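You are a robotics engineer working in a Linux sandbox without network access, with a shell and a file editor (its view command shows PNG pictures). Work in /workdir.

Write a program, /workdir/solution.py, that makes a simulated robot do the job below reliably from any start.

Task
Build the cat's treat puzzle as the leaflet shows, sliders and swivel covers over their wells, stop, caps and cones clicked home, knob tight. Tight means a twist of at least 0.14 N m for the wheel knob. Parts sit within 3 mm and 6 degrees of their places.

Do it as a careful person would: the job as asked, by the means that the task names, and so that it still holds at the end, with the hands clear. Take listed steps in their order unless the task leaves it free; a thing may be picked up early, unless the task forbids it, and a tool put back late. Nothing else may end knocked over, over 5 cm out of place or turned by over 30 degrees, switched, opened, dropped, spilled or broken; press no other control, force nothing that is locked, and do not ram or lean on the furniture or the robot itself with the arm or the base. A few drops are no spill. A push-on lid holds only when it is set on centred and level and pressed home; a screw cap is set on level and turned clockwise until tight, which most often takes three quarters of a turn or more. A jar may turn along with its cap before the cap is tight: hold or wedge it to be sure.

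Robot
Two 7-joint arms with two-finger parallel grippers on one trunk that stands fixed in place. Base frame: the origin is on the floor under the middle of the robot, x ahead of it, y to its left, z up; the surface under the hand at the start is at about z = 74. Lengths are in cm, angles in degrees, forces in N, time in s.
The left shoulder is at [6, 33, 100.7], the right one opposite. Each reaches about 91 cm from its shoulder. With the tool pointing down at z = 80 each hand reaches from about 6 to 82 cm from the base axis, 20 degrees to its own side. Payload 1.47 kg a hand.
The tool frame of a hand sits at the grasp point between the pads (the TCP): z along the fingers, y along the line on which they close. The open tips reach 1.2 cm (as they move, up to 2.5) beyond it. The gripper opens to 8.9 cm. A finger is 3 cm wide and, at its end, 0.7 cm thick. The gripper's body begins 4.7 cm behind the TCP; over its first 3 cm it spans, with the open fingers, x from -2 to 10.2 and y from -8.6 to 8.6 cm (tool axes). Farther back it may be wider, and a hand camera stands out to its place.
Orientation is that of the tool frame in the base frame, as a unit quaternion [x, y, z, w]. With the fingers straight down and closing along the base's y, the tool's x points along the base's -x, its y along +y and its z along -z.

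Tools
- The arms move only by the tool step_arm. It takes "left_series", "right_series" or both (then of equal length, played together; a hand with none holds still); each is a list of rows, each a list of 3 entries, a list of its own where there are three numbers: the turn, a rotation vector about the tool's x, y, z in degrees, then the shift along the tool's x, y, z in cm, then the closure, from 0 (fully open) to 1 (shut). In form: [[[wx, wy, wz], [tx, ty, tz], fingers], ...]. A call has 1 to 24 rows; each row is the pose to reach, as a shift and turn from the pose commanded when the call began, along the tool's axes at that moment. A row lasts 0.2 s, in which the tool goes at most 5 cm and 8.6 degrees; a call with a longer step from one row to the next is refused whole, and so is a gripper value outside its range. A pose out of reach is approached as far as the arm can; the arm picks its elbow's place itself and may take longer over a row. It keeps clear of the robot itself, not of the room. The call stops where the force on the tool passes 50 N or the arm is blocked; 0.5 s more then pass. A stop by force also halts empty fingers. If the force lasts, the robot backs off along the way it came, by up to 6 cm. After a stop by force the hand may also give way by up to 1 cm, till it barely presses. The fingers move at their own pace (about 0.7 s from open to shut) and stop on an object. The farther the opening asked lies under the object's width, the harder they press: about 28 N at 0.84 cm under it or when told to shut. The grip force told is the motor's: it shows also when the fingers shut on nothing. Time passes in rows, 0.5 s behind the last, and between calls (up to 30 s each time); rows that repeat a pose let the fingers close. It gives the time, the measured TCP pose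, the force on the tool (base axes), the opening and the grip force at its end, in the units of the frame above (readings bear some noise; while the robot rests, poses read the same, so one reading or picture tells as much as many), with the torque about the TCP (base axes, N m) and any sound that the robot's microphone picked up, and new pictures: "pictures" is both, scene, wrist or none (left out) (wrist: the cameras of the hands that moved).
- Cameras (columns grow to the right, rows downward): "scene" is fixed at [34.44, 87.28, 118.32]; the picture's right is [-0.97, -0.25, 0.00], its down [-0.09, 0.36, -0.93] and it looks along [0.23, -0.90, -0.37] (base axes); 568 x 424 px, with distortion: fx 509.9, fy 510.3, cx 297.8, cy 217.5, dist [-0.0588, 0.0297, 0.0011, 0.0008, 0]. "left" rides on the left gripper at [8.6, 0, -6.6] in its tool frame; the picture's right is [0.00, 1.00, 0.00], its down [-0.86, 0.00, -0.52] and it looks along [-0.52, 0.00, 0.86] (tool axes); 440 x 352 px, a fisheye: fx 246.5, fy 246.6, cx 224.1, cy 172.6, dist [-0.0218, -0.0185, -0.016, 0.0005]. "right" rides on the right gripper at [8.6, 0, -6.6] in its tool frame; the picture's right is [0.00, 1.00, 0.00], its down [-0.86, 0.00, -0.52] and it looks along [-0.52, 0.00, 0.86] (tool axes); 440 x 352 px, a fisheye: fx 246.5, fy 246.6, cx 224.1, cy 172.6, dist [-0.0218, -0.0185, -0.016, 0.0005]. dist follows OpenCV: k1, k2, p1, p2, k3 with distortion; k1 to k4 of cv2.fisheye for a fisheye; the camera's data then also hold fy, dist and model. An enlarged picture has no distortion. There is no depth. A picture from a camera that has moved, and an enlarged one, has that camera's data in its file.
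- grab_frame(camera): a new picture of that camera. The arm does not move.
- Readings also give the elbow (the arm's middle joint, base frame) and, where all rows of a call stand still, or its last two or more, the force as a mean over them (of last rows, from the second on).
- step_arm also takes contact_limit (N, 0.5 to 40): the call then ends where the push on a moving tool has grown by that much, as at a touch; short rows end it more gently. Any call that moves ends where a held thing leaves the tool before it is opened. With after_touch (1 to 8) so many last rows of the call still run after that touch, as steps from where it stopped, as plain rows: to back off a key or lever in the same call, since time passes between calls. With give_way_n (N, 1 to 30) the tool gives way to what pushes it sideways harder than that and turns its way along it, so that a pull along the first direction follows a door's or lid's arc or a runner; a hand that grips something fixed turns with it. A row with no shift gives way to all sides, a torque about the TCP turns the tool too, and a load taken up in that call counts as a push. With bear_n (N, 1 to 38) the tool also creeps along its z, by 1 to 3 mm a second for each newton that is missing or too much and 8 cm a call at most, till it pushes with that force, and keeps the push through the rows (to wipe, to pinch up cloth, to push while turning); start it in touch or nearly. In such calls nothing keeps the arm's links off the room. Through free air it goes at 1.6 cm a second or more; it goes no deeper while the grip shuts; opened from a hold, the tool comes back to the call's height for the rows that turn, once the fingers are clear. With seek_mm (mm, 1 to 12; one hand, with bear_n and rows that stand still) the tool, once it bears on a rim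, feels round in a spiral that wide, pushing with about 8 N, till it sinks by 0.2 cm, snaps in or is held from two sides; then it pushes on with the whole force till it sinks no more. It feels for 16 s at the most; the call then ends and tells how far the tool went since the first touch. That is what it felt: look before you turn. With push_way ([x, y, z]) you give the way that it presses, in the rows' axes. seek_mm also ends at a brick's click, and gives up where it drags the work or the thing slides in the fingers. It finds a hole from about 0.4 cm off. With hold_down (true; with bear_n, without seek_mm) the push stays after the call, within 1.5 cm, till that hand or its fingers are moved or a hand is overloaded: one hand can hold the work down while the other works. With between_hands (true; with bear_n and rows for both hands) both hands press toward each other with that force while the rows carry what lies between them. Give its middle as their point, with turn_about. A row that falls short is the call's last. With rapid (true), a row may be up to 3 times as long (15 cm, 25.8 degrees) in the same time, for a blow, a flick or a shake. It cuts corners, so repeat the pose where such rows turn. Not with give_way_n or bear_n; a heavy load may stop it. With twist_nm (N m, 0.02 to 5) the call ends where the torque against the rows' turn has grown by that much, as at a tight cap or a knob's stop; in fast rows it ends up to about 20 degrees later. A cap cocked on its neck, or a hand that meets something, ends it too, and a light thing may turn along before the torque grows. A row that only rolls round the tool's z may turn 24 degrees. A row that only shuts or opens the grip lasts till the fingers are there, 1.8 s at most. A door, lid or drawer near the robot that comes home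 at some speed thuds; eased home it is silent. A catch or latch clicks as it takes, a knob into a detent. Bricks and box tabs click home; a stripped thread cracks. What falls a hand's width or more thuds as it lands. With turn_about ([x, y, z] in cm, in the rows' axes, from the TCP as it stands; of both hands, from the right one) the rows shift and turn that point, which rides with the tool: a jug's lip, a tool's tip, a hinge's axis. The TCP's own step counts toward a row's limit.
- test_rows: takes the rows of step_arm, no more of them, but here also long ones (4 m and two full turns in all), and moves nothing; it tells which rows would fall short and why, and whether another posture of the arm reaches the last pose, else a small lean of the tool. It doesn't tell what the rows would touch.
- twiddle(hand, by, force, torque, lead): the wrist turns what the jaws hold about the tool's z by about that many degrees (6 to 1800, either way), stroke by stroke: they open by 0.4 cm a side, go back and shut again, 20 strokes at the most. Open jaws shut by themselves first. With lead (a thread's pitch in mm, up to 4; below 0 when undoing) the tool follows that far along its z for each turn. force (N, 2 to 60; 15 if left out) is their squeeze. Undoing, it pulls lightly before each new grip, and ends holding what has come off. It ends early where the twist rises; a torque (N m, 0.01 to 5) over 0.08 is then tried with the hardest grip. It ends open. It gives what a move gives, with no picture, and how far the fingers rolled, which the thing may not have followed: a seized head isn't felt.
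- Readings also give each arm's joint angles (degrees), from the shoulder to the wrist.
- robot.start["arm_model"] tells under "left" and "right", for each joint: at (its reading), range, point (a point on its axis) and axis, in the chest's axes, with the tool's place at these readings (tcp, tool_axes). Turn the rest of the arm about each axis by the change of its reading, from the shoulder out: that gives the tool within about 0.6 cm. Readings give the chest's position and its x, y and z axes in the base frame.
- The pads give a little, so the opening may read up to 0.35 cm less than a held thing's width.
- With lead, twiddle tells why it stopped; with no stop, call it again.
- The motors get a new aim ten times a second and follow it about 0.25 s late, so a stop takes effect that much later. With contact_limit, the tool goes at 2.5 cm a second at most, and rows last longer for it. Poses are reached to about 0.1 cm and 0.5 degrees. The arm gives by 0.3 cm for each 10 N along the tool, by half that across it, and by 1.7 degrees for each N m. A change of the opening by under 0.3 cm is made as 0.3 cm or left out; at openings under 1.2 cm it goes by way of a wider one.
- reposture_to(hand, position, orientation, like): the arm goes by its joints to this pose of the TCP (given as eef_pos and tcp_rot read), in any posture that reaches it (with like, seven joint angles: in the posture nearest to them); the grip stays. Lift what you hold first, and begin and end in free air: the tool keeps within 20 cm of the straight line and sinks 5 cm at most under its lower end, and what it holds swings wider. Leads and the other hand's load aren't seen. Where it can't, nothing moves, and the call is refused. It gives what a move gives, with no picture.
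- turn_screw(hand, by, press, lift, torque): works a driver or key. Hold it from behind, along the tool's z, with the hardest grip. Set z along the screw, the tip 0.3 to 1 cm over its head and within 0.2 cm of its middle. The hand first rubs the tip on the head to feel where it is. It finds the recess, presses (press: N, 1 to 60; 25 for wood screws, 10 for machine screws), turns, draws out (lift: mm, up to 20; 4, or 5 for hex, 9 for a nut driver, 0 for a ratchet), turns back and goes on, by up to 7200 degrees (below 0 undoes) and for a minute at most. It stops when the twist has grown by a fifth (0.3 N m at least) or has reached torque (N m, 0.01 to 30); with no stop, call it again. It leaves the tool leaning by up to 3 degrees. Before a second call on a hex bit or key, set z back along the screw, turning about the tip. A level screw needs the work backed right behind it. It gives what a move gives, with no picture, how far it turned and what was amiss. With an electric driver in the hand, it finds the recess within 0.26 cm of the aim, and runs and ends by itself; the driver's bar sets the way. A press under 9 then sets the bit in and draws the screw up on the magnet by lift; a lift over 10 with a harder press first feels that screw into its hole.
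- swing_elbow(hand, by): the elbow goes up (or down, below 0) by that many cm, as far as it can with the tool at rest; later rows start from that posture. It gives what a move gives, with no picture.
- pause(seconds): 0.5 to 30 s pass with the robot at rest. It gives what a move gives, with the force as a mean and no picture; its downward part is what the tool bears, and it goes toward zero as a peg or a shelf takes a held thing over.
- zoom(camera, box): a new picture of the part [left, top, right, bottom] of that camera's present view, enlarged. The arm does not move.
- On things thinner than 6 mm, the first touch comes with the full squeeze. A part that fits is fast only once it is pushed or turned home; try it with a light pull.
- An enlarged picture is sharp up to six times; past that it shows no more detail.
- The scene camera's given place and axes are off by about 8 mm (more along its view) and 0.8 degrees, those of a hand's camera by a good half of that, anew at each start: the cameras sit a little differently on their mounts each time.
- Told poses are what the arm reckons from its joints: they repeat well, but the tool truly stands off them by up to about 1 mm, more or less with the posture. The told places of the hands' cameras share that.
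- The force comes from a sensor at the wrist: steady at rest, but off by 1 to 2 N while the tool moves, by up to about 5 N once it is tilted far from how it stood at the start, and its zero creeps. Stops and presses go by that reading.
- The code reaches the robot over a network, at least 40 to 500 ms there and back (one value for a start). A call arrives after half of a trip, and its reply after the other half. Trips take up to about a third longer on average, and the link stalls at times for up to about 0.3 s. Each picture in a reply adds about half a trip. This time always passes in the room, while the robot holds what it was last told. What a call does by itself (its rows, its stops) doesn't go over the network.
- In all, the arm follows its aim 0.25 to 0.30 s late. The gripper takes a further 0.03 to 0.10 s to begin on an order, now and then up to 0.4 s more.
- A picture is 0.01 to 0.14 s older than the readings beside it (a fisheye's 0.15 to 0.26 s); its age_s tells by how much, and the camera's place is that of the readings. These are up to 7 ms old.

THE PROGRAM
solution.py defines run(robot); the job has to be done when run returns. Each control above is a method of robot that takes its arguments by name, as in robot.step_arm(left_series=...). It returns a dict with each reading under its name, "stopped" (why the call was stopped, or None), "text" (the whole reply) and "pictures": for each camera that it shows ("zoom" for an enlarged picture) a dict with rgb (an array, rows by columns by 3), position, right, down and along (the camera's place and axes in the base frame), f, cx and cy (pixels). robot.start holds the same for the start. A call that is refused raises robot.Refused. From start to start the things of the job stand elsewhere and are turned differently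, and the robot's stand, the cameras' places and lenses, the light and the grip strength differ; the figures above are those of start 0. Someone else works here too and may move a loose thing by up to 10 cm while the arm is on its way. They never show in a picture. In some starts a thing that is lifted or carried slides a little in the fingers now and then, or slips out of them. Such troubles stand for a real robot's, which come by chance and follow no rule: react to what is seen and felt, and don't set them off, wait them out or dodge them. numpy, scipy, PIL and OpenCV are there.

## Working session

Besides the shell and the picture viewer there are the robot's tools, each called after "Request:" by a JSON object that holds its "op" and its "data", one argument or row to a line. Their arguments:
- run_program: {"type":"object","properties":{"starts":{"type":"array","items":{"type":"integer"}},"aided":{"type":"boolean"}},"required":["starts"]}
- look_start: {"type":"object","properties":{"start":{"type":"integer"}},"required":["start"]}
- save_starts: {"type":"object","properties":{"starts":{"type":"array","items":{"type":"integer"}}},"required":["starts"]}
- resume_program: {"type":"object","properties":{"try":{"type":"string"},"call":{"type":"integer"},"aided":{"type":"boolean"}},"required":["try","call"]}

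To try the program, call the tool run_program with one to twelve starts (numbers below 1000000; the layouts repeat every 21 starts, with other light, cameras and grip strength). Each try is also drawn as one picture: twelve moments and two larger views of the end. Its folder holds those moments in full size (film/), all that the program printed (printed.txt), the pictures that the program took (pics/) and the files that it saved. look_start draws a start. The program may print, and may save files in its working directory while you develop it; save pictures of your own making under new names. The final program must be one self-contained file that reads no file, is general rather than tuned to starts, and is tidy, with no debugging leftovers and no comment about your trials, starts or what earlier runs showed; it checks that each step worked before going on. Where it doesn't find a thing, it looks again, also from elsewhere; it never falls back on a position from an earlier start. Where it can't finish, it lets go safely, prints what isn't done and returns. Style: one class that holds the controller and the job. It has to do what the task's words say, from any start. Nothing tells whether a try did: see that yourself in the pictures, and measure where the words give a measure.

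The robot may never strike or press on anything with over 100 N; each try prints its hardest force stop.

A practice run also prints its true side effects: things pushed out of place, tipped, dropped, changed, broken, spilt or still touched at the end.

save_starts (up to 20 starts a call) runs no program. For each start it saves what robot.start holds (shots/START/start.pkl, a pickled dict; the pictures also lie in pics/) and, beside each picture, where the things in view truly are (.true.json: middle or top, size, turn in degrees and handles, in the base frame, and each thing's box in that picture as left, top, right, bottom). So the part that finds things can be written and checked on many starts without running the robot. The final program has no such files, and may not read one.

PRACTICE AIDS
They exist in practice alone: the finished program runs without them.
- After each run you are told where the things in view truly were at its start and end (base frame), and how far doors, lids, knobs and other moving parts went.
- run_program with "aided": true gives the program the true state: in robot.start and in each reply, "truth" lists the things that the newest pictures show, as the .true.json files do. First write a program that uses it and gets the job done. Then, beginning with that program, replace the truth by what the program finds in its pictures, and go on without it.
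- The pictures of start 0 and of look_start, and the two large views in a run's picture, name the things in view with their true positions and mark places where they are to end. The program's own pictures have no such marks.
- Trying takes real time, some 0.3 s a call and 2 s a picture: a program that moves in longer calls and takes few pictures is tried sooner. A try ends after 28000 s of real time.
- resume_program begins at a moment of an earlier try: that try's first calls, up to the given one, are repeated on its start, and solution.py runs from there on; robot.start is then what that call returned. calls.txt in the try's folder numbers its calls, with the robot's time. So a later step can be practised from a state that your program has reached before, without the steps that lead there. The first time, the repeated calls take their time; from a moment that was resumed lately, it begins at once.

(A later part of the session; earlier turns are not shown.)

```bash
cd /workdir; sed -n 460,910p dev/job.py
```

```text
            second = first and self.transfer(kind, first.end, goals, room)
            plans += [(first.cost + second.cost, first)] if second else []
            if len(plans) == 4:
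                break
        starts = [part.pose @ flat(0, 0, 0, spin) for spin in range(0, 360 if head_down else 1, 30)]
        if kind.wall and not is_upright(part.pose) and min([cost for cost, _ in plans], default=np.inf) > 26:
            for spot in places[:3]:
                for ends in turned(spot, 90)[::2]:
                    second = self.transfer(kind, ends[0], turned(spot, 0), room)
                    firsts = [self.transfer(kind, start, [ends], room) for start in starts if second]
                    plans += [(first.cost + second.cost + 8, first) for first in firsts if first]
        if not plans:
            self.lose(part)
            raise RuntimeError(f"no hand can take the {kind.name} where it lies")
        return min(plans, key=lambda entry: entry[0])[1]

    # ------------------------------------------------------------ handling a part

    def stand_back(self, hand, tool):
        """Go to where the camera has a free view of what lies between the fingers at that pose."""
        turns = [hand_turn(heading_of(tool), np.clip(pitch_of(tool), 0, 50))]
        turns += [hand_turn(self.bearing(hand, tool[:3, 3]), pitch) for pitch in range(0, 51, 10)]
        poses = [rigid(tool[:3, 3], turn) @ rigid((0, 0, -6.5)) for turn in turns]
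        self.travel(hand, min(poses, key=lambda pose: max(62.5, stretch_of(pose, self.shoulder[hand]))))

    def inspect(self, hand, part):
        """Measure a loose part's pose from near, and which end of a drum is up."""
        kind, point = part.kind, middle_of(part)
        view = self.close_view(hand, point, kind.shape.radius + 1.2)
        seen = self.make_out(view, kind, point, tumbled=True)
        if seen.score < 0.62:
            self.ghosts.append(part)
            self.lose(part)
            raise RuntimeError(f"the {kind.name} is not where it was")
        if kind.hole and (shows_hole(view, kind, seen.pose) if is_upright(seen.pose) else seen.pose[:3, 2] @ part.pose[:3, 2] < 0):
            seen.pose = seen.pose @ rigid(UP * kind.height, rot("y", 180))
        part.pose, part.score = seen.pose, seen.score

    def forget(self, part):
        self.loose, self.fitted = ([other for other in parts if other is not part] for parts in (self.loose, self.fitted))

    def lose(self, part):
        """Note that a part has to be looked for, round the place where it was."""
        on_board = any(other is part for other in self.fitted)
        self.missing = Record(kind=part.kind, pose=self.board @ part.pose if on_board else part.pose)
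        self.forget(part)

    def grasp(self, part, plan):
        hand, tool = plan.hand, plan.start @ plan.hold
        self.set_gap(hand, plan.width + APPROACH_GAP, rows=0)
        self.travel(hand, raised(tool, 4))
        if self.move(hand, tool, contact_limit=6):
            raise RuntimeError(f"the fingers met something over the {part.kind.name}")
        self.set_gap(hand, 0, rows=4)
        if not -0.45 < self.gap(hand) - plan.width < 0.25:
            raise RuntimeError(f"the fingers did not close on the {part.kind.name}")
        self.forget(part)
        self.held = Record(kind=part.kind, hand=hand, width=plan.width, pose=inv(plan.hold), lay=plan.start, step=None, zero=None)
        self.clicked = False

    def pick(self, part, step):
        """Take a loose part in the hold that its next move needs, and give the plan for that move."""
        plan = self.route(part, step)
        for _ in range(3):
            hand, tool = plan.hand, plan.start @ plan.hold
            self.set_gap(hand, plan.width + 2 * APPROACH_GAP, rows=0)
            self.stand_back(hand, tool)
            self.inspect(hand, part)
            plan = self.route(part, step)
            if plan.hand == hand and norm((plan.start @ plan.hold - tool)[:3, 3]) < 3.5:
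                break
        self.grasp(part, plan)
        self.shift(plan.hand, UP * 1.5, step=0.8)
        self.check_hold()
        return plan

    def check_hold(self):
        if abs(self.gap(self.held.hand) - self.held.width) > 0.6:
            raise RuntimeError(f"the {self.held.kind.name} has slipped from the fingers")

    def held_pose(self):
        return self.tool(self.held.hand) @ self.held.pose

    def push(self):
        """The force on the held part."""
        return self.force(self.held.hand) - self.held.zero

    def release(self):
        """Open the fingers, note where the part is left, and rise clear."""
        held, pose, self.held = self.held, self.held_pose(), None
        if held.step:
            self.fitted.append(Record(kind=held.kind, pose=inv(self.board) @ pose, step=held.step, hand=held.hand,
                                      hold=inv(held.pose), fast=self.clicked or not held.step.rests_at))
        else:
            self.loose.append(Record(kind=held.kind, pose=pose, score=1.0))
        self.set_gap(held.hand, held.width + RELEASE_GAP)
        self.shift(held.hand, UP * 4, step=1.5)

    def set_down(self, end, by_sight=True):
        """Put the held part on the table, to be taken anew."""
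        hand = self.held.hand
        self.travel(hand, raised(end, 3.5) @ inv(self.held.pose))
        self.check_hold()
        if by_sight:
            self.see_held()
        self.move(hand, raised(end, 0.8) @ inv(self.held.pose), settle=0, contact_limit=5)
        self.move(hand, raised(end, -0.6) @ inv(self.held.pose), step=0.15, settle=0, contact_limit=3)
        self.check_hold()
        if (self.held_pose() - end)[2, 3] > 1.2:
            in_the_way = norm(GRID - end[:2, 3], axis=2).repeat(2, 0).repeat(2, 1) < 4
            self.strangers[in_the_way] = self.strangers[in_the_way].clip(self.table_z + 3, None)
            raise RuntimeError(f"something lies where the {self.held.kind.name} was to be put down")
        self.release()

    def put_aside(self):
        """Put the held part on a free place, the same way up as it lay before."""
        hand, held, room = self.held.hand, self.held, self.room()
        self.shift(hand, UP * 4, step=1.0, contact_limit=15)
        rest = settled(held.kind, held.lay)
        ends = np.array([spot @ flat(0, 0, 0, turn) @ rest for spot in self.free_spots(room, self.tool(hand))[:40] for turn in range(0, 360, 30)])
        costs = self.effort(hand, ends @ inv(held.pose)) + np.arange(len(ends)) / 100
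        for end in ends[np.argsort(costs)[:np.isfinite(costs).sum()]]:
            if clearance(room, raised(end, 1) @ inv(held.pose), held.width + RELEASE_GAP, self.shoulder[hand]) > 0:
                return self.set_down(end, by_sight=False)
        raise RuntimeError(f"there is no room to put the {held.kind.name} down")

    # ------------------------------------------------------------ fitting a part

    def align(self, place, height):
        """Look at the held part and the board, bring the one to that height over a pose on the other, and give by how much it was off."""
        hand, corners = self.held.hand, self.held.kind.shape.corners
        self.check_hold()
        close = self.see_held(height)
        self.see_board(hand, self.wide_view(hand), close)
        goal = self.board @ raised(place, height)
        room = self.room()
        room.near = room.heights
        if clearance(room, self.board @ place @ inv(self.held.pose), self.held.width + RELEASE_GAP, self.shoulder[hand]) < -0.35:
            raise RuntimeError(f"the fingers would be in the way of the {self.held.kind.name}")
        miss = norm((apply(goal, corners) - apply(self.held_pose(), corners))[:, :2], axis=1).max()
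        if miss > 1.5:
            self.travel(hand, raised(goal, 1) @ inv(self.held.pose))
        elif self.move(hand, goal @ inv(self.held.pose), contact_limit=8):
            raise RuntimeError(f"something is in the way of the {self.held.kind.name}")
        return miss

    def lower(self, step, place):
        """Lower the held part onto a pose on the board, giving way sideways where it catches.

        Gives whether it went in, and how far beside its middle (along the board's y) it met the board.
        """
        hand = self.held.hand

        def left():
            return (inv(self.board) @ self.held_pose())[2, 3] - place[2, 3] - step.rests_at

        def roll():
            return self.torque(hand, self.held_pose()[:3, 3]) @ self.board[:3, 0]

        self.held.zero, unloaded = self.force(hand), roll()
        for _ in range(7):
            if self.push()[2] < 1.5:
                self.shift(hand, -UP * (left() + 0.7), step=0.2, contact_limit=4)
                aim = self.tool(hand)[:3, 3]
            self.check_hold()
            if self.push()[2] > step.kind.bears or left() < 0.22 and step.kind.form != "knob":
                break
            way = self.push() * [0.02, 0.02, 0] - UP * 0.2
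            self.shift(hand, way)
            aim = aim + way
        beside = 100 * (roll() - unloaded) / max(self.push()[2], 3)
        if norm(self.push()) > 2:
            self.shift(hand, self.tool(hand)[:3, 3] - aim)
        return left() < 0.22, beside

    def insert(self, step, place):
        """Put the held part in at a pose on the board; if it does not go in, try off the rail that it met, or close by."""
        hand, height = self.held.hand, step.entry - place[2, 3] + 0.5
        self.travel(hand, self.board @ raised(place, height + 1.1) @ inv(self.held.pose))
        self.align(place, height)
        offset = np.zeros(3)
        for next_offset in 0.12 * np.array([(0, 0, 0), (0, 1, 0), (0, -1, 0), (1, 0, 0), (-1, 0, 0), (0, 0, 0)]):
            aim = rigid(offset) @ place
            for _ in range(4):
                if self.align(aim, height) < 0.15:
                    break
            went_in, beside = self.lower(step, aim)
            if went_in:
                self.held.step = step
                return
            on_rail = step.kind.form in ("slider", "stop") and abs(beside) > 1
            offset = np.array([next_offset[0], offset[1] - 0.09 * np.sign(beside), 0]) if on_rail else next_offset
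            self.move(hand, self.board @ raised(rigid(offset) @ place, height) @ inv(self.held.pose), step=0.5)
        raise RuntimeError(f"the {step.kind.name} does not go in")

    def grip_anew(self):
        """Let the held part settle on the board, and take it again."""
        self.set_gap(self.held.hand, self.held.width + RELEASE_GAP, rows=2)
        self.held.zero = self.force(self.held.hand)
        self.set_gap(self.held.hand, 0)
        self.check_hold()

    def guide(self, step):
        """Move the held part along its track or about its pin to its place, flat on the board and giving way where it rubs."""
        hand, goal, slides = self.held.hand, self.board @ step.pose, step.kind.form == "slider"
        along, stuck = self.board[:3, 0] * slides, True
        for _ in range(10):
            if stuck:
                self.grip_anew()
            self.shift(hand, (self.push() - along * (self.push() @ along)) * GIVE - UP * 0.04 * stuck)
            pose = self.held_pose()
            way = along * (along @ (goal - pose)[:3, 3])
            turn = 0 if slides else wrap(azimuth(goal[:3, 0]) - azimuth(pose[:3, 0]))
            share = 1 / max(1, norm(way) / 5.5, abs(turn) / 15)
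            stuck = bool(self.swing(hand, apply(pose, step.kind.pivot), turn * share, way * share, contact_limit=4.5))
            if share == 1 and not stuck:
                return
        raise RuntimeError(f"the {step.kind.name} sticks")

    def press(self, part):
        """Press a part from above with the shut finger tips, ever harder and without a sideways push, until it clicks."""
        hand, tool = part.hand, self.board @ part.pose @ part.hold
        over = tip_pose(apply(self.board @ part.step.pose, UP * (part.kind.height + 1)), heading_of(tool), pitch_of(tool), 0, inset=0.1)
        if norm((self.tool(hand) - over)[:2, 3]) > 2:
            self.travel(hand, raised(over, 3))
        self.shift(hand, UP * max(0, over[2, 3] + 0.5 - self.tool(hand)[2, 3]))
        self.set_gap(hand, 0)
        self.move(hand, over)
        zero, sunk, self.clicked = self.force(hand), np.zeros(3), False
        down = -UP - 0.25 * rot("z", self.bearing(hand, over[:3, 3]))[:, 0]  # the arm gives outward as well as upward
        self.shift(hand, -UP * 1.5, step=0.15, contact_limit=4)
        for _ in range(12):
            push = self.force(hand) - zero
            if self.clicked or push[2] > 45.5:
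                break
            way = push * [0.02, 0.02, 0] + down * min(0.5, (48 - push[2]) / 28)
            sunk += way
            if self.shift(hand, way, step=0.2):
                sunk[:] = 0
                break
        self.move(hand, rigid(-sunk) @ self.tool(hand), rigid(2 * UP - sunk) @ self.tool(hand), step=0.7)
        part.fast = self.clicked
        if not part.fast:
            raise RuntimeError(f"the {part.kind.name} does not click home")

    def stroke_ends(self, axis):
        """How far the hand can turn the held knob either way."""
        hand, room, start, shoulder = self.held.hand, self.room(), self.tool(self.held.hand), self.shoulder[self.held.hand]

        def is_easy(pose):
            return strain(pose, shoulder) < 1.5 + 2 * strain(start, shoulder) and clearance(room, raised(pose, -0.9), 4, shoulder) > -0.3

        ends = []
        for way in (1, -1):
            poses = list(takewhile(is_easy, (swung(start, axis, way * angle) for angle in range(6, 73, 6))))
            while poses and "every row is in reach" not in self.call("test_rows", **{hand + "_series": self.rows(hand, start, poses)})["text"]:
                poses = poses[:-2]
            ends.append(6 * way * len(poses))
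        return ends

    def screw(self):
        """Turn the held knob clockwise about its upright axis, stroke by stroke, until its twist shows that it is tight."""
        hand, centre = self.held.hand, self.held.pose[:3, 3] * [1, 0, 1]

        def axis():
            return apply(self.tool(hand), centre)

        first, last = self.stroke_ends(axis())
        self.held.zero, zero = self.force(hand), self.torque(hand, axis())[2]
        self.shift(hand, -UP * 0.12)
        angle, turned, twists = 0, 0, [0, 0]
        while turned < 9 * 360 and first > last:
            if angle <= last:
                self.set_gap(hand, self.held.width + 1, rows=2)
                self.swing(hand, axis(), first - angle, np.zeros(3))
                angle, self.held.zero, zero = first, self.force(hand), self.torque(hand, axis())[2]
                self.set_gap(hand, 0)
            turn = min(angle - last, 30 if twists[-1] < 0.07 else max(1.5, 100 * (TIGHT + 0.03 - twists[-1])))
            push = self.push() * [1, 1, 0]
            relief = push * GIVE * max(0, 1 - 2 / (norm(push) + 1e-9))
            self.swing(hand, axis(), -turn, relief - UP * turn * THREAD_PITCH / 360)
            self.check_hold()
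            angle, turned = angle - turn, turned + turn
            twists.append(self.torque(hand, axis())[2] - zero)
            if min(twists[-2:]) > TIGHT:
                self.clicked = True
                return
        raise RuntimeError("the knob does not get tight")

    def locate(self, view, part):
        """Measure a fitted part's pose on the board, and tell whether it shows there."""
        blockers = [(BOARD, self.board), *self.blockers(without=part)]
        height = part.step.pose[2, 3] + part.step.rests_at * (not part.fast)
        start = self.board @ flat(*part.pose[:2, 3], height, azimuth(part.pose[:3, 0]))
        sigma = (0.4, 0.4, 0.05 if part.fast else 0.3, 0.5, 0.5, 5)
        result = refit(view, part.kind.shape, start, sigma, [(0, 0, -8), (0, 0, 8)], blockers=blockers, enough=0.7)
        if result.share > 0.45:
            part.pose = inv(self.board) @ result.pose
        return result.share > 0.45

    def look_at(self, part):
        """Measure a fitted part from near; if it is not there, see whether it has moved along its track or about its pin."""
        hand, kind, goal = part.hand, part.kind, part.step.pose
        self.set_gap(hand, 7, rows=0)
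        self.stand_back(hand, self.board @ part.pose @ part.hold)
        close = self.close_view(hand, apply(self.board @ part.pose, kind.shape.centre), kind.shape.radius + 1.5)
        wide = self.wide_view(hand)
        self.see_board(hand, wide, close)
        if self.locate(close, part):
            return
        ways = {"slider": [flat(x, TRACK_Y, 0) for x in np.arange(-12, BAY_X + 0.5, 0.5)],
                "cover": [swung(goal, apply(goal, kind.pivot), turn) for turn in range(0, 360, 8)]}.get(kind.form, [goal])
        matches = [colour_match(wide, kind, self.board @ pose, self.blockers(without=part)) for pose in ways]
        if max(matches) > 0.5:
            part.pose = ways[np.argmax(matches)]
        else:
            self.lose(part)
        raise RuntimeError(f"the {kind.name} is not where it was left")

    def take_again(self, part):
        """Take hold of a fitted part so that it can be brought to its place or turned."""
        pose = self.board @ part.pose
        ways = min(self.goals(part.step), key=lambda ways: angle_between(ways[0], pose))
        plan = self.transfer(part.kind, pose, [ways[part.kind.form == "slider":]], self.room(without=part))
        if not plan:
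            raise RuntimeError(f"no hand can take the {part.kind.name} on the board")
        self.grasp(part, plan)
        self.held.step = part.step

    # ------------------------------------------------------------ the job

    def fetch(self, step):
        """Get a part for the step into a hand, upright and held so that it can go in, and give its pose on the board."""
        kind = step.kind
        for _ in range(8):
            if not any(part.kind is kind for part in self.loose):
                self.survey(sought=kind if self.strangers is not None else None)
            parts = [part for part in self.loose if part.kind is kind]
            if not parts:
                self.ghosts = []
                break
            plan = self.pick(max(parts, key=lambda part: part.score + is_upright(part.pose) + 2 * look_up(self.under_board(), middle_of(part))), step)
            if plan.final:
                return inv(self.board) @ plan.end
            self.set_down(plan.end)
        raise RuntimeError(f"no {kind.name} could be fetched")

    def fitted_part(self, step):
        return next((part for part in self.fitted if part.step is step), None)

    def finish_held(self, step):
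        if step.kind.form == "knob":
            self.screw()
        elif step.kind.form == "slider" or not is_in_place(step, inv(self.board) @ self.held_pose()) and step.kind.form == "cover":
            self.guide(step)
        self.release()

    def carry_out(self, step):
        """Fit a part and make it fast, then look at it and set it right until it sits as it should."""
        if not self.fitted_part(step):
            self.insert(step, self.fetch(step))
            self.finish_held(step)
            if not self.fitted_part(step).fast:
                self.press(self.fitted_part(step))
        for _ in range(4):
            part = self.fitted_part(step)
            self.look_at(part)
            placed = is_in_place(step, part.pose)
            if placed and part.fast:
                return
            if step.kind.form in ("slider", "cover") or placed and step.kind.form == "knob":
                self.take_again(part)
                self.finish_held(step)
            elif placed:
                self.press(part)
        if step.kind.form not in ("slider", "cover") and not (part.fast and step.rests_at):
            self.lose(part)
        raise RuntimeError(f"the {step.kind.name} is not in its place")

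    def let_go(self):
        """Get the hands empty and clear."""
        if self.held:
            self.call("pause", seconds=1)
            if self.held.step:
                self.release()
            elif self.gap(self.held.hand) > 0.3:
                self.put_aside()
            else:
                self.missing, self.held = Record(kind=self.held.kind, pose=self.held_pose()), None
        for hand in HANDS:
            if self.tool(hand)[2, 3] < self.table_z + 9:
                if self.closure[hand] == 1 and self.gap(hand) > 0.3:
                    self.set_gap(hand, self.gap(hand) + RELEASE_GAP)
                self.shift(hand, UP * 4, step=1.5)

    def recover(self, step, thorough):
        """After a trouble, let go and look again at whatever may have changed."""
        self.let_go()
        if self.strangers is None:
            return
        if self.aim and look_up(cv2.dilate(self.under_board(), disc(4)), self.aim.tool[:3, 3]) and not self.missing:
            self.look_over_board()
        if self.missing:
            self.look_round(self.missing.kind, middle_of(self.missing))
            thorough |= self.is_short_of(self.missing.kind)
            self.missing = None
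        if thorough:
            self.survey(sought=step.kind)

    def do(self, step):
        """Carry out one step of the leaflet, beginning anew after each trouble; tell whether it is done."""
        self.bad_aims = []
        for attempt in range(8):
            try:
                if attempt:
                    self.recover(step, thorough=attempt == 4)
                self.carry_out(step)
                return True
            except (RuntimeError, ValueError, self.robot.Refused) as trouble:
                print(f"Trouble with the {step.kind.name}: {trouble}.")
                self.bad_aims += [self.aim] if self.aim else []
        return False

    def review(self):
        """Look over the built puzzle from above, and give the steps whose parts do not show in their places."""
        views = self.look_over_board()
        self.see_board(None, *views)
        parts = map(self.fitted_part, STEPS)
        return [part.step for part in parts if not (self.locate(views[int(part.step.pose[0, 3] > 0)], part) and is_in_place(part.step, part.pose))]

    def build(self):
        for hand in HANDS:
            self.park(hand)
        undone = list(dropwhile(self.do, STEPS))
        if not undone:
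            doubtful = STEPS
            with suppress(RuntimeError, ValueError, self.robot.Refused):
                doubtful = self.review()
            undone = [step for step in doubtful if not self.do(step)]
        with suppress(RuntimeError, ValueError, self.robot.Refused):
            self.let_go()
        for hand in HANDS:
            self.park(hand)
        print("Not done: " + ", ".join(step.kind.name for step in undone) if undone else "The puzzle is built.")
```

```bash
cd /workdir; cat dev/debug.py; cat dev/run_drop.py; cat dev/run_full.py; cat dev/t9.py; cat dev/lib.py; cat dev/show.py; cat dev/pp.py; cat dev/ed.py; cat dev/build.sh; ls runs
```

```text
# ================= development only
import pickle, time, traceback
def instrument(robot):
    LOG=open('log.txt','w'); S=Record(n=0,depth=0,pics=[],fits=[],arm=[])
    def say(*a):
        print(' '*S.depth+' '.join(str(x) for x in a),file=LOG,flush=True)
    def v3(v,n=2): return '['+' '.join('%.*f'%(n,x) for x in v)+']'
    def d6(d): return v3(d[:3])+v3(np.degrees(d[3:]),1)
    P=PuzzleBuilder
    oc=P.call
    def call(self,name,**a):
        S.n+=1
        try: r=oc(self,name,**a)
        except Exception as e:
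            say('#%d'%S.n,name,'REFUSED',e); raise
        if name=='test_rows':
            say(' #%d'%S.n,'test_rows',len(a.get('left_series') or a.get('right_series')),repr(r['text'])[:600],[k for k in r if not k.startswith(('left','right'))]); return r
        extra=[l for l in r['text'].split('\n') if l.strip() and not l.startswith(('left_','right_','chest','time')) and 'allow' not in l and 'picture' not in l and 'stops so far' not in l and name!='swing_elbow' or 'leant' in l]
        hand=a.get('hand') or ('left' if 'left_series' in a else 'right')
        S.arm.append((S.n,name,hand,self.state['time_s'],self.state[hand+'_joint angles'],self.state[hand+'_elbow'],self.state[hand+'_eef_pos']))
        if abs(self.state[hand+'_elbow'][1])>50 or name=='swing_elbow': say('  elbow #%d'%S.n,name[:5],hand,v3(self.state[hand+'_elbow'],0),v3(self.state[hand+'_joint angles'],0))
        opts={k:v for k,v in a.items() if not k.endswith('series') and k not in('position','orientation','like','hand')}
        st=r.get('stopped') or ''
        extra=[l for l in extra if not (st and st[:30] in l)]
        if 'changed by as much' in st: st='TOUCH'
        if name not in('zoom','grab_frame') and (st or extra or (opts and name not in('reposture_to','swing_elbow')) or norm(self.force(hand))>7):
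            t=self.tool(hand)
            say(' #%d'%S.n,hand[0],name[:4],' '.join('%s=%s'%(k[:7],v) for k,v in opts.items()),v3(t[:3,3]),'F',v3(self.state[hand+'_contact_force'],1),'Tz %.2f'%self.state[hand+'_torque'][2],'gap %.2f'%self.gap(hand),st[:200],' / '.join(extra)[:300])
        return r
    P.call=call
    ov=P.view
    def view(self,hand,picture):
        v=ov(self,hand,picture); v.n=S.n
        S.pics.append(dict(n=S.n,hand=hand,picture={k:x for k,x in picture.items() if k!='rgb'},tool=v.tool,gap=self.gap(hand),mount=self.mount[hand],wood=self.wood[hand],board=self.board,
            held=self.held and (self.held.kind.name,self.held.pose),fitted=[(p.kind.name,p.pose) for p in self.fitted],loose=[(p.kind.name,p.pose) for p in self.loose],z=self.table_z))
        return v
    P.view=view
    def wrap_(name,before=None,after=None):
        if not hasattr(P,name): return
        f=getattr(P,name)
        def g(self,*a,**k):
            m=before(self,*a,**k) if before else None
            try: r=f(self,*a,**k)
            except Exception as e:
                if not getattr(e,'told',0): say('!!',name,'#%d'%S.n,repr(e)); e.told=1
                raise
            if after: after(self,m,r,*a,**k)
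            return r
        setattr(P,name,g)
    def joints(b,h): return v3(b.state[h+'_joint angles'],0)
    def pitch(t): return np.degrees(np.arcsin(t[2,0]))
    wrap_('do',lambda b,s:say('==',s.kind.name,'#%d t=%.0f'%(S.n,b.state['time_s'])))
    wrap_('calibrate',None,lambda b,m,r,h,v:say('calib',h,'z %.2f'%r,d6(difference(b.mount[h]@rigid(CAMERA),rigid(CAMERA))),v3(b.board[:3,3])))
    wrap_('take_stock',None,lambda b,m,r,*a:say('stock',len(b.loose),' '.join('%s(%.0f,%.0f)%.2f'%(p.kind.name[:3],*middle_of(p)[:2],p.score) for p in b.loose)))
    wrap_('inspect',lambda b,h,p:middle_of(p),lambda b,m,r,h,p:say(' inspect #%d'%S.n,h,v3(middle_of(p)),'moved',v3(middle_of(p)-m),'score %.2f tilt %.0f'%(p.score,tilt_of(p.pose))))
    wrap_('pick',None,lambda b,m,r,*a:say(' picked',r.hand,'final' if r.final else 'relay'+v3(r.end[:2,3],0),'pitch %.0f cost %.1f gap %.2f'%(pitch(b.tool(r.hand)),r.cost,b.gap(r.hand)),joints(b,r.hand)))
    def last(name):
        f=[f for f in S.fits[-40:] if (f[1]=='board')==(name=='board') and S.n-f[0][0]<2]
        return 'sh %.2f/%d x%d'%(max(x[3] for x in f),f[-1][4],len(f)) if f else ''
    wrap_('see_held',lambda b,*a:b.held.pose,lambda b,m,r,*a:say(' held #%d'%r.n,d6(difference(b.held.pose,m)),last('p')))
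    wrap_('see_board',lambda b,*a:b.board,lambda b,m,r,*a:say(' board #%d'%S.n,d6(difference(b.board,m,m[:3,:3])),'z %.2f'%b.board[2,3],last('board')))
    wrap_('lower',lambda b,*a:(b.tool(b.held.hand),S.n),lambda b,m,r,s,p:say(' LOWERED',s.kind.name,r[0],'beside %.1f'%r[1],'left %.2f'%((inv(b.board)@b.held_pose())[2,3]-p[2,3]),'calls',S.n-m[1],'gave(tool)',v3(((b.tool(b.held.hand)-m[0])[:3,3]@hand_turn(heading_of(m[0]),0))[:2]),'board',v3(((b.tool(b.held.hand)-m[0])[:3,3]@b.board[:3,:3])[:2]),'pitch %.0f'%pitch(m[0]),joints(b,b.held.hand)))
    def sw_after(b,m,r,h,point,deg,way,**k):
        if b.held and b.held.kind.form=='knob' and b.held.step:
            if deg<0:
                S.turned-=deg; tw=b.torque(h,point)[2]
                if abs(tw-S.tz)>.05 or norm(b.push())>6 or r: say('   twist #%d turned %.0f by %.1f %.3f'%(S.n,S.turned,deg,tw-S.tz),'F',v3(b.push(),1),'gap %.2f'%b.gap(h),r or '')
            else: S.tz=b.torque(h,point)[2]
    wrap_('swing',None,sw_after)
    def sc_before(b):
        S.turned=0; S.tz=b.torque(b.held.hand,b.held_pose()[:3,3])[2]; say(' >> screw #%d'%S.n); return b.held_pose()
    wrap_('screw',sc_before,lambda b,m,r:say(' SCREWED #%d turned %.0f'%(S.n,S.turned),v3((b.held_pose()-m)[:3,3])))
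    wrap_('stroke_ends',None,lambda b,m,r,*a:say('  stroke ends',r))
    wrap_('locate',None,lambda b,m,r,v,p,*a:say(' CHECK #%d'%v.n,p.kind.name,d6(difference(p.pose,p.step.pose)),r,last('p')))
    wrap_('look_round',lambda b,k,p:(say(' look_round #%d'%S.n,k.name,v3(p,0)),len(b.loose))[1],lambda b,m,r,*a:say(' found',' '.join('%s%s%.2f/%.0f'%(p.kind.name[:3],v3(middle_of(p),1),p.score,tilt_of(p.pose)) for p in b.loose[m:])))
    wrap_('park',lambda b,h:norm(b.tool(h)[:2,3]-(36,40*SIDE[h]))>2 and joints(b,h),lambda b,m,r,h:m and say(' parked',h,m))
    for n in ('review','take_again','put_aside','recover','look_over_board','survey','grip_anew'): wrap_(n,lambda b,*a,n=n,**k:say(' >>',n,'#%d'%S.n))
    for n in ('travel','route','align','press','guide','look_at','set_down','insert','grasp','fetch','carry_out'): wrap_(n)
    of=globals()['fit']
    def fit_(views,shape,*a,**k):
        r=of(views,shape,*a,**k)
        name='board' if shape is BOARD else next((n for n,s in SHAPES.items() if s is shape),'hand')
        S.fits.append(([getattr(v,'n',-1) for v in views],name,r.pose,r.share,r.seen)); return r
    globals()['fit']=fit_
    def hole_(view,kind,pose):
        radii = 0.7 * kind.hole, (kind.hole + kind.widths[0] / 2) / 2
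        inner, outer = (sample(view.rgb, project(view, apply(pose, circle(0, 0, kind.height, radius)))[None])[0].sum(1) for radius in radii)
        r=oh(view,kind,pose); say('  hole',kind.name,'%.2f'%np.median(inner / (outer + 0.01)),r); return r
    oh=globals()['shows_hole']; globals()['shows_hole']=hole_
    S.say=say
    return S
def dump(S,b):
    pickle.dump(dict(arm=S.arm,pics=S.pics,fits=S.fits,mount=b.mount,board=b.board,strangers=b.strangers,bare=b.bare),open('dbg.pkl','wb'))
def run(robot):
    S=instrument(robot); b=PuzzleBuilder(robot); t=time.time()
    import builtins
    globals()['print']=lambda *a,**k:(builtins.print(*a,**k) if 'file' in k or 'rouble' not in str(a[0]) else None)
    rng=np.random.default_rng(int(abs(robot.start['pictures']['scene']['position'][0])*1000))
    todo=set()
    osw=PuzzleBuilder.sweep
    def sweep(self,hand,*targets):
        if self.held and self.held.kind.form in todo and len(targets)>4:
            todo.discard(self.held.kind.form)
            poses=self.path(hand,targets); k=max(2,int(len(poses)*rng.uniform(.15,.95)))
            rows=self.rows(hand,self.tool(hand),poses[:min(24,k+2)])
            for r in rows[-3:]: r[2]=0.3
            self.call('step_arm',**{hand+'_series':rows})
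            S.say(' DROPPED #%d'%S.n,self.held.kind.name,self.tool(hand)[:3,3].round(1),(inv(self.board)@self.tool(hand))[:3,3].round(1))
            self.set_gap(hand,0)
            return 'stopped: the held thing left the tool (test)'
        return osw(self,hand,*targets)
    PuzzleBuilder.sweep=sweep
    try:
        for hand in HANDS: b.park(hand)
        for i in (0,5,8,11,13,17,18):
            todo.add(STEPS[i].kind.form)
            if i==18:
                PuzzleBuilder.screw=lambda self: setattr(self,'clicked',True); STEPS[18].pose=raised(STEPS[18].pose,.7); STEPS[18].rests_at=.22
            print(STEPS[i].kind.name,b.do(STEPS[i]),S.n,end='; ')
        b.let_go()
    except Exception: S.say(traceback.format_exc()); print('CRASH')
    finally:
        S.say('END calls',S.n,'real %.0f cpu %.0f'%(time.time()-t,time.process_time())); dump(S,b)
def run(robot):
    S=instrument(robot); b=PuzzleBuilder(robot); t=time.time()
    import builtins
    globals()['print']=lambda *a,**k:(builtins.print(*a,**k) if 'file' in k or 'rouble' not in str(a[0]) else None)
    try: b.build()
    except Exception: S.say(traceback.format_exc()); print('CRASH')
    finally:
        S.say('END calls',S.n,'real %.0f cpu %.0f'%(time.time()-t,time.process_time())); dump(S,b)
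exec(open('/workdir/dev/show.py').read().split("if __name__")[0])
cases=[('014_start6',(55,66),'red slider',(61,5,77.5)),('014_start6',(374,385),'hat',(58.5,-4,77.5)),('014_start6',(374,385),'red slider',(61,5,77.5)),
('014_start1',(55,64),'red slider',(63.6,24.8,75)),('014_start1',(423,441),'hat',(43.7,-3.7,77.2)),('014_start3',(58,72),'red slider',(69,-10,75)),
('014_start3',(85,),'red slider',(69.3,-10.2,75.4)),('014_start3',(530,553),'knob',(56,-1,77.2)),('014_start7',(109,115),'cover',(69.8,18.8,75)),('014_start7',(251,259),'hat',(73,6,77.2)),
('014_start1',(58,66),'wheel',(82.6,-25,75)),('014_start3',(77,83),'wheel',(42.7,-42,75)),('014_start1',(426,441),'cap',(42.5,18.8,75)),('014_start6',(55,77),'stop',(36,-9.7,75)),('014_start3',(530,553),'hat',(44.7,-18.8,75))]
ims=[];L=[];DD={}
for r,ns,k,p in cases:
    D=DD.setdefault(r,None) or load(r); DD[r]=D
    vs=[getview(D,n) for n in ns]; info=vs[0].info; kind=KINDS[k]; p=np.array(p,float)
    others=[(KINDS[n].shape,pose) for n,pose in info['loose']+[(n,info['board']@q) for n,q in info['fitted']] if KINDS[n].colour==kind.colour and (n!=k or norm(apply(pose,KINDS[n].shape.centre)-p)>1.5)]
    t=time.time(); res=examine_tumbled(vs,kind,p,others)
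    m=apply(res.pose,kind.shape.centre)
    print(r,k,m,'tilt %.0f spin %.0f score %.2f %.1fs'%(tilt_of(res.pose),spin_of(res.pose),res.score,time.time()-t))
    for v in (vs*2)[:2]:
        z=40/pixels_per_cm(v,m); 
        v2=Record(**vars(v)); patch,free=colour_patch(v,kind,p,others); v2.rgb=v.rgb.copy(); v2.rgb[(patch>0)&(cv2.erode(patch,np.ones((3,3),np.uint8))==0)]*=.5
        im=overlay(v2,[(kind.shape,res.pose,(0,255,0))],z,crop=(m,140)); ims.append(im if im.size else np.zeros((9,9,3),np.uint8)); L.append('%s %.2f'%(k,res.score))
montage(ims,6,labels=L)
import sys,pickle,time,glob; sys.path.insert(0,'/workdir/dev')
exec(''.join(open(f'/workdir/dev/{n}.py').read() for n in ('core','find','plan','job','draw')))
from truth import truth
np.set_printoptions(precision=2,suppress=True,linewidth=170)
# show.py run cols zoom n1 n2 ... : pictures with the last fits made on them
exec(open('/workdir/dev/lib.py').read())
def load(run):
    D=pickle.load(open(f'/workdir/runs/{run}/dbg.pkl','rb')); D['run']=run
    fs=sorted((f for f in glob.glob(f'/workdir/runs/{run}/pics/*.png') if '/000_' not in f),key=lambda f:int(f.split('/')[-1].split('_')[0]))
    for p,f in zip(D['pics'][::-1],fs[::-1]): p['file']=f
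    D['byn']={p['n']:p for p in D['pics']}; return D
def getview(D,n):
    p=D['byn'][n]; f=p['file']
    v=make_view(dict(p['picture'],rgb=cv2.imread(f)[...,::-1]),p['tool'],p['gap'],p['mount']); v.table=p['wood']; v.info=p; v.n=n
    return v
if __name__=='__main__':
    D=load(sys.argv[1]); ims=[];L=[]
    for n in map(int,sys.argv[4:]):
        v=getview(D,n); best={}
        for ns,name,pose,share,seen in D['fits']:
            if n in ns and (name not in best or share>best[name][1]): best[name]=(pose,share)
        bl=[(SHAPES[k],p) for k,(p,s) in best.items() if k!='board']+[(KINDS[k].shape,v.info['board']@p) for k,p in v.info['fitted']]
        im=overlay(v,[(SHAPES[k],p,(0,255,0)) for k,(p,s) in best.items() if k!='board']+[(v.hand,v.tool,(255,200,0))],float(sys.argv[3]))
        if 'board' in best:
            im2=overlay(v,[(BOARD,best['board'][0],(0,0,255))],float(sys.argv[3]),blockers=bl); base=overlay(v,[],float(sys.argv[3])); im=np.where((im2!=base).any(2,keepdims=True),im2,im)
        ims.append(im); L.append(f'{n} '+' '.join('%s %.2f'%(k,s) for k,(p,s) in best.items()))
    montage(ims,int(sys.argv[2]),labels=L)
# pp.py cols zoom run:n ... : plain pictures (with o suffix: fit overlays)
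exec(open('/workdir/dev/show.py').read().split("if __name__")[0])
DD={}; ims=[]; L=[]
for a in sys.argv[3:]:
    run,ns=a.split(':')
    if '_start' not in run: run=run.replace('_','_start')
    D=DD.setdefault(run,None) or load(run); DD[run]=D
    for n in ns.split(','):
        o=n.endswith('o'); n=int(n.rstrip('o'))
        n=min(k for k in D['byn'] if k>=n)
        v=getview(D,n); best={}; Z=float(sys.argv[2])
        for nn,name,pose,share,seen in D['fits']:
            if o and n in nn and (name not in best or share>best[name][1]): best[name]=(pose,share)
        bl=[(SHAPES[k],p) for k,(p,s) in best.items() if k!='board']+[(KINDS[k].shape,v.info['board']@p) for k,p in v.info['fitted']]
        im=overlay(v,[(SHAPES[k],p,(0,255,0)) for k,(p,s) in best.items() if k!='board'],Z)
        if 'board' in best:
            im2=overlay(v,[(BOARD,best['board'][0],(0,0,255))],Z,blockers=bl); base=overlay(v,[],Z); im=np.where((im2!=base).any(2,keepdims=True),im2,im)
        ims.append(im); L.append(f'{run[-8:]} {n} '+' '.join('%s %.2f'%(k,s) for k,(p,s) in best.items()))
montage(ims,int(sys.argv[1]),labels=L)
def sub(path, old, new, count=1):
    path='/workdir/dev/'+path+'.py'; s=open(path).read()
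    assert old in s, (path, old[:60])
    open(path,'w').write(s.replace(old,new,count))
def cut(path, start, end, new):
    path='/workdir/dev/'+path+'.py'; s=open(path).read(); i=s.index(start); j=s.index(end,i) if end else len(s)
    open(path,'w').write(s[:i]+new+s[j:])
#!/bin/sh
# build.sh run-file
cd /workdir; cat dev/core.py dev/find.py dev/plan.py dev/job.py "$@" > solution.py
python3 -c "import ast;ast.parse(open('/workdir/solution.py').read())"
003_start0
004_start0
005_start0
006_start1
006_start4
006_start5
007_start27
007_start28
007_start36
008_start0
009_start0
009_start2
009_start3
010_start0
011_start0
011_start10
011_start2
011_start3
011_start6
011_start7
012_start0
012_start10
012_start2
012_start6
013_start6
014_start1
014_start3
014_start6
014_start7
```

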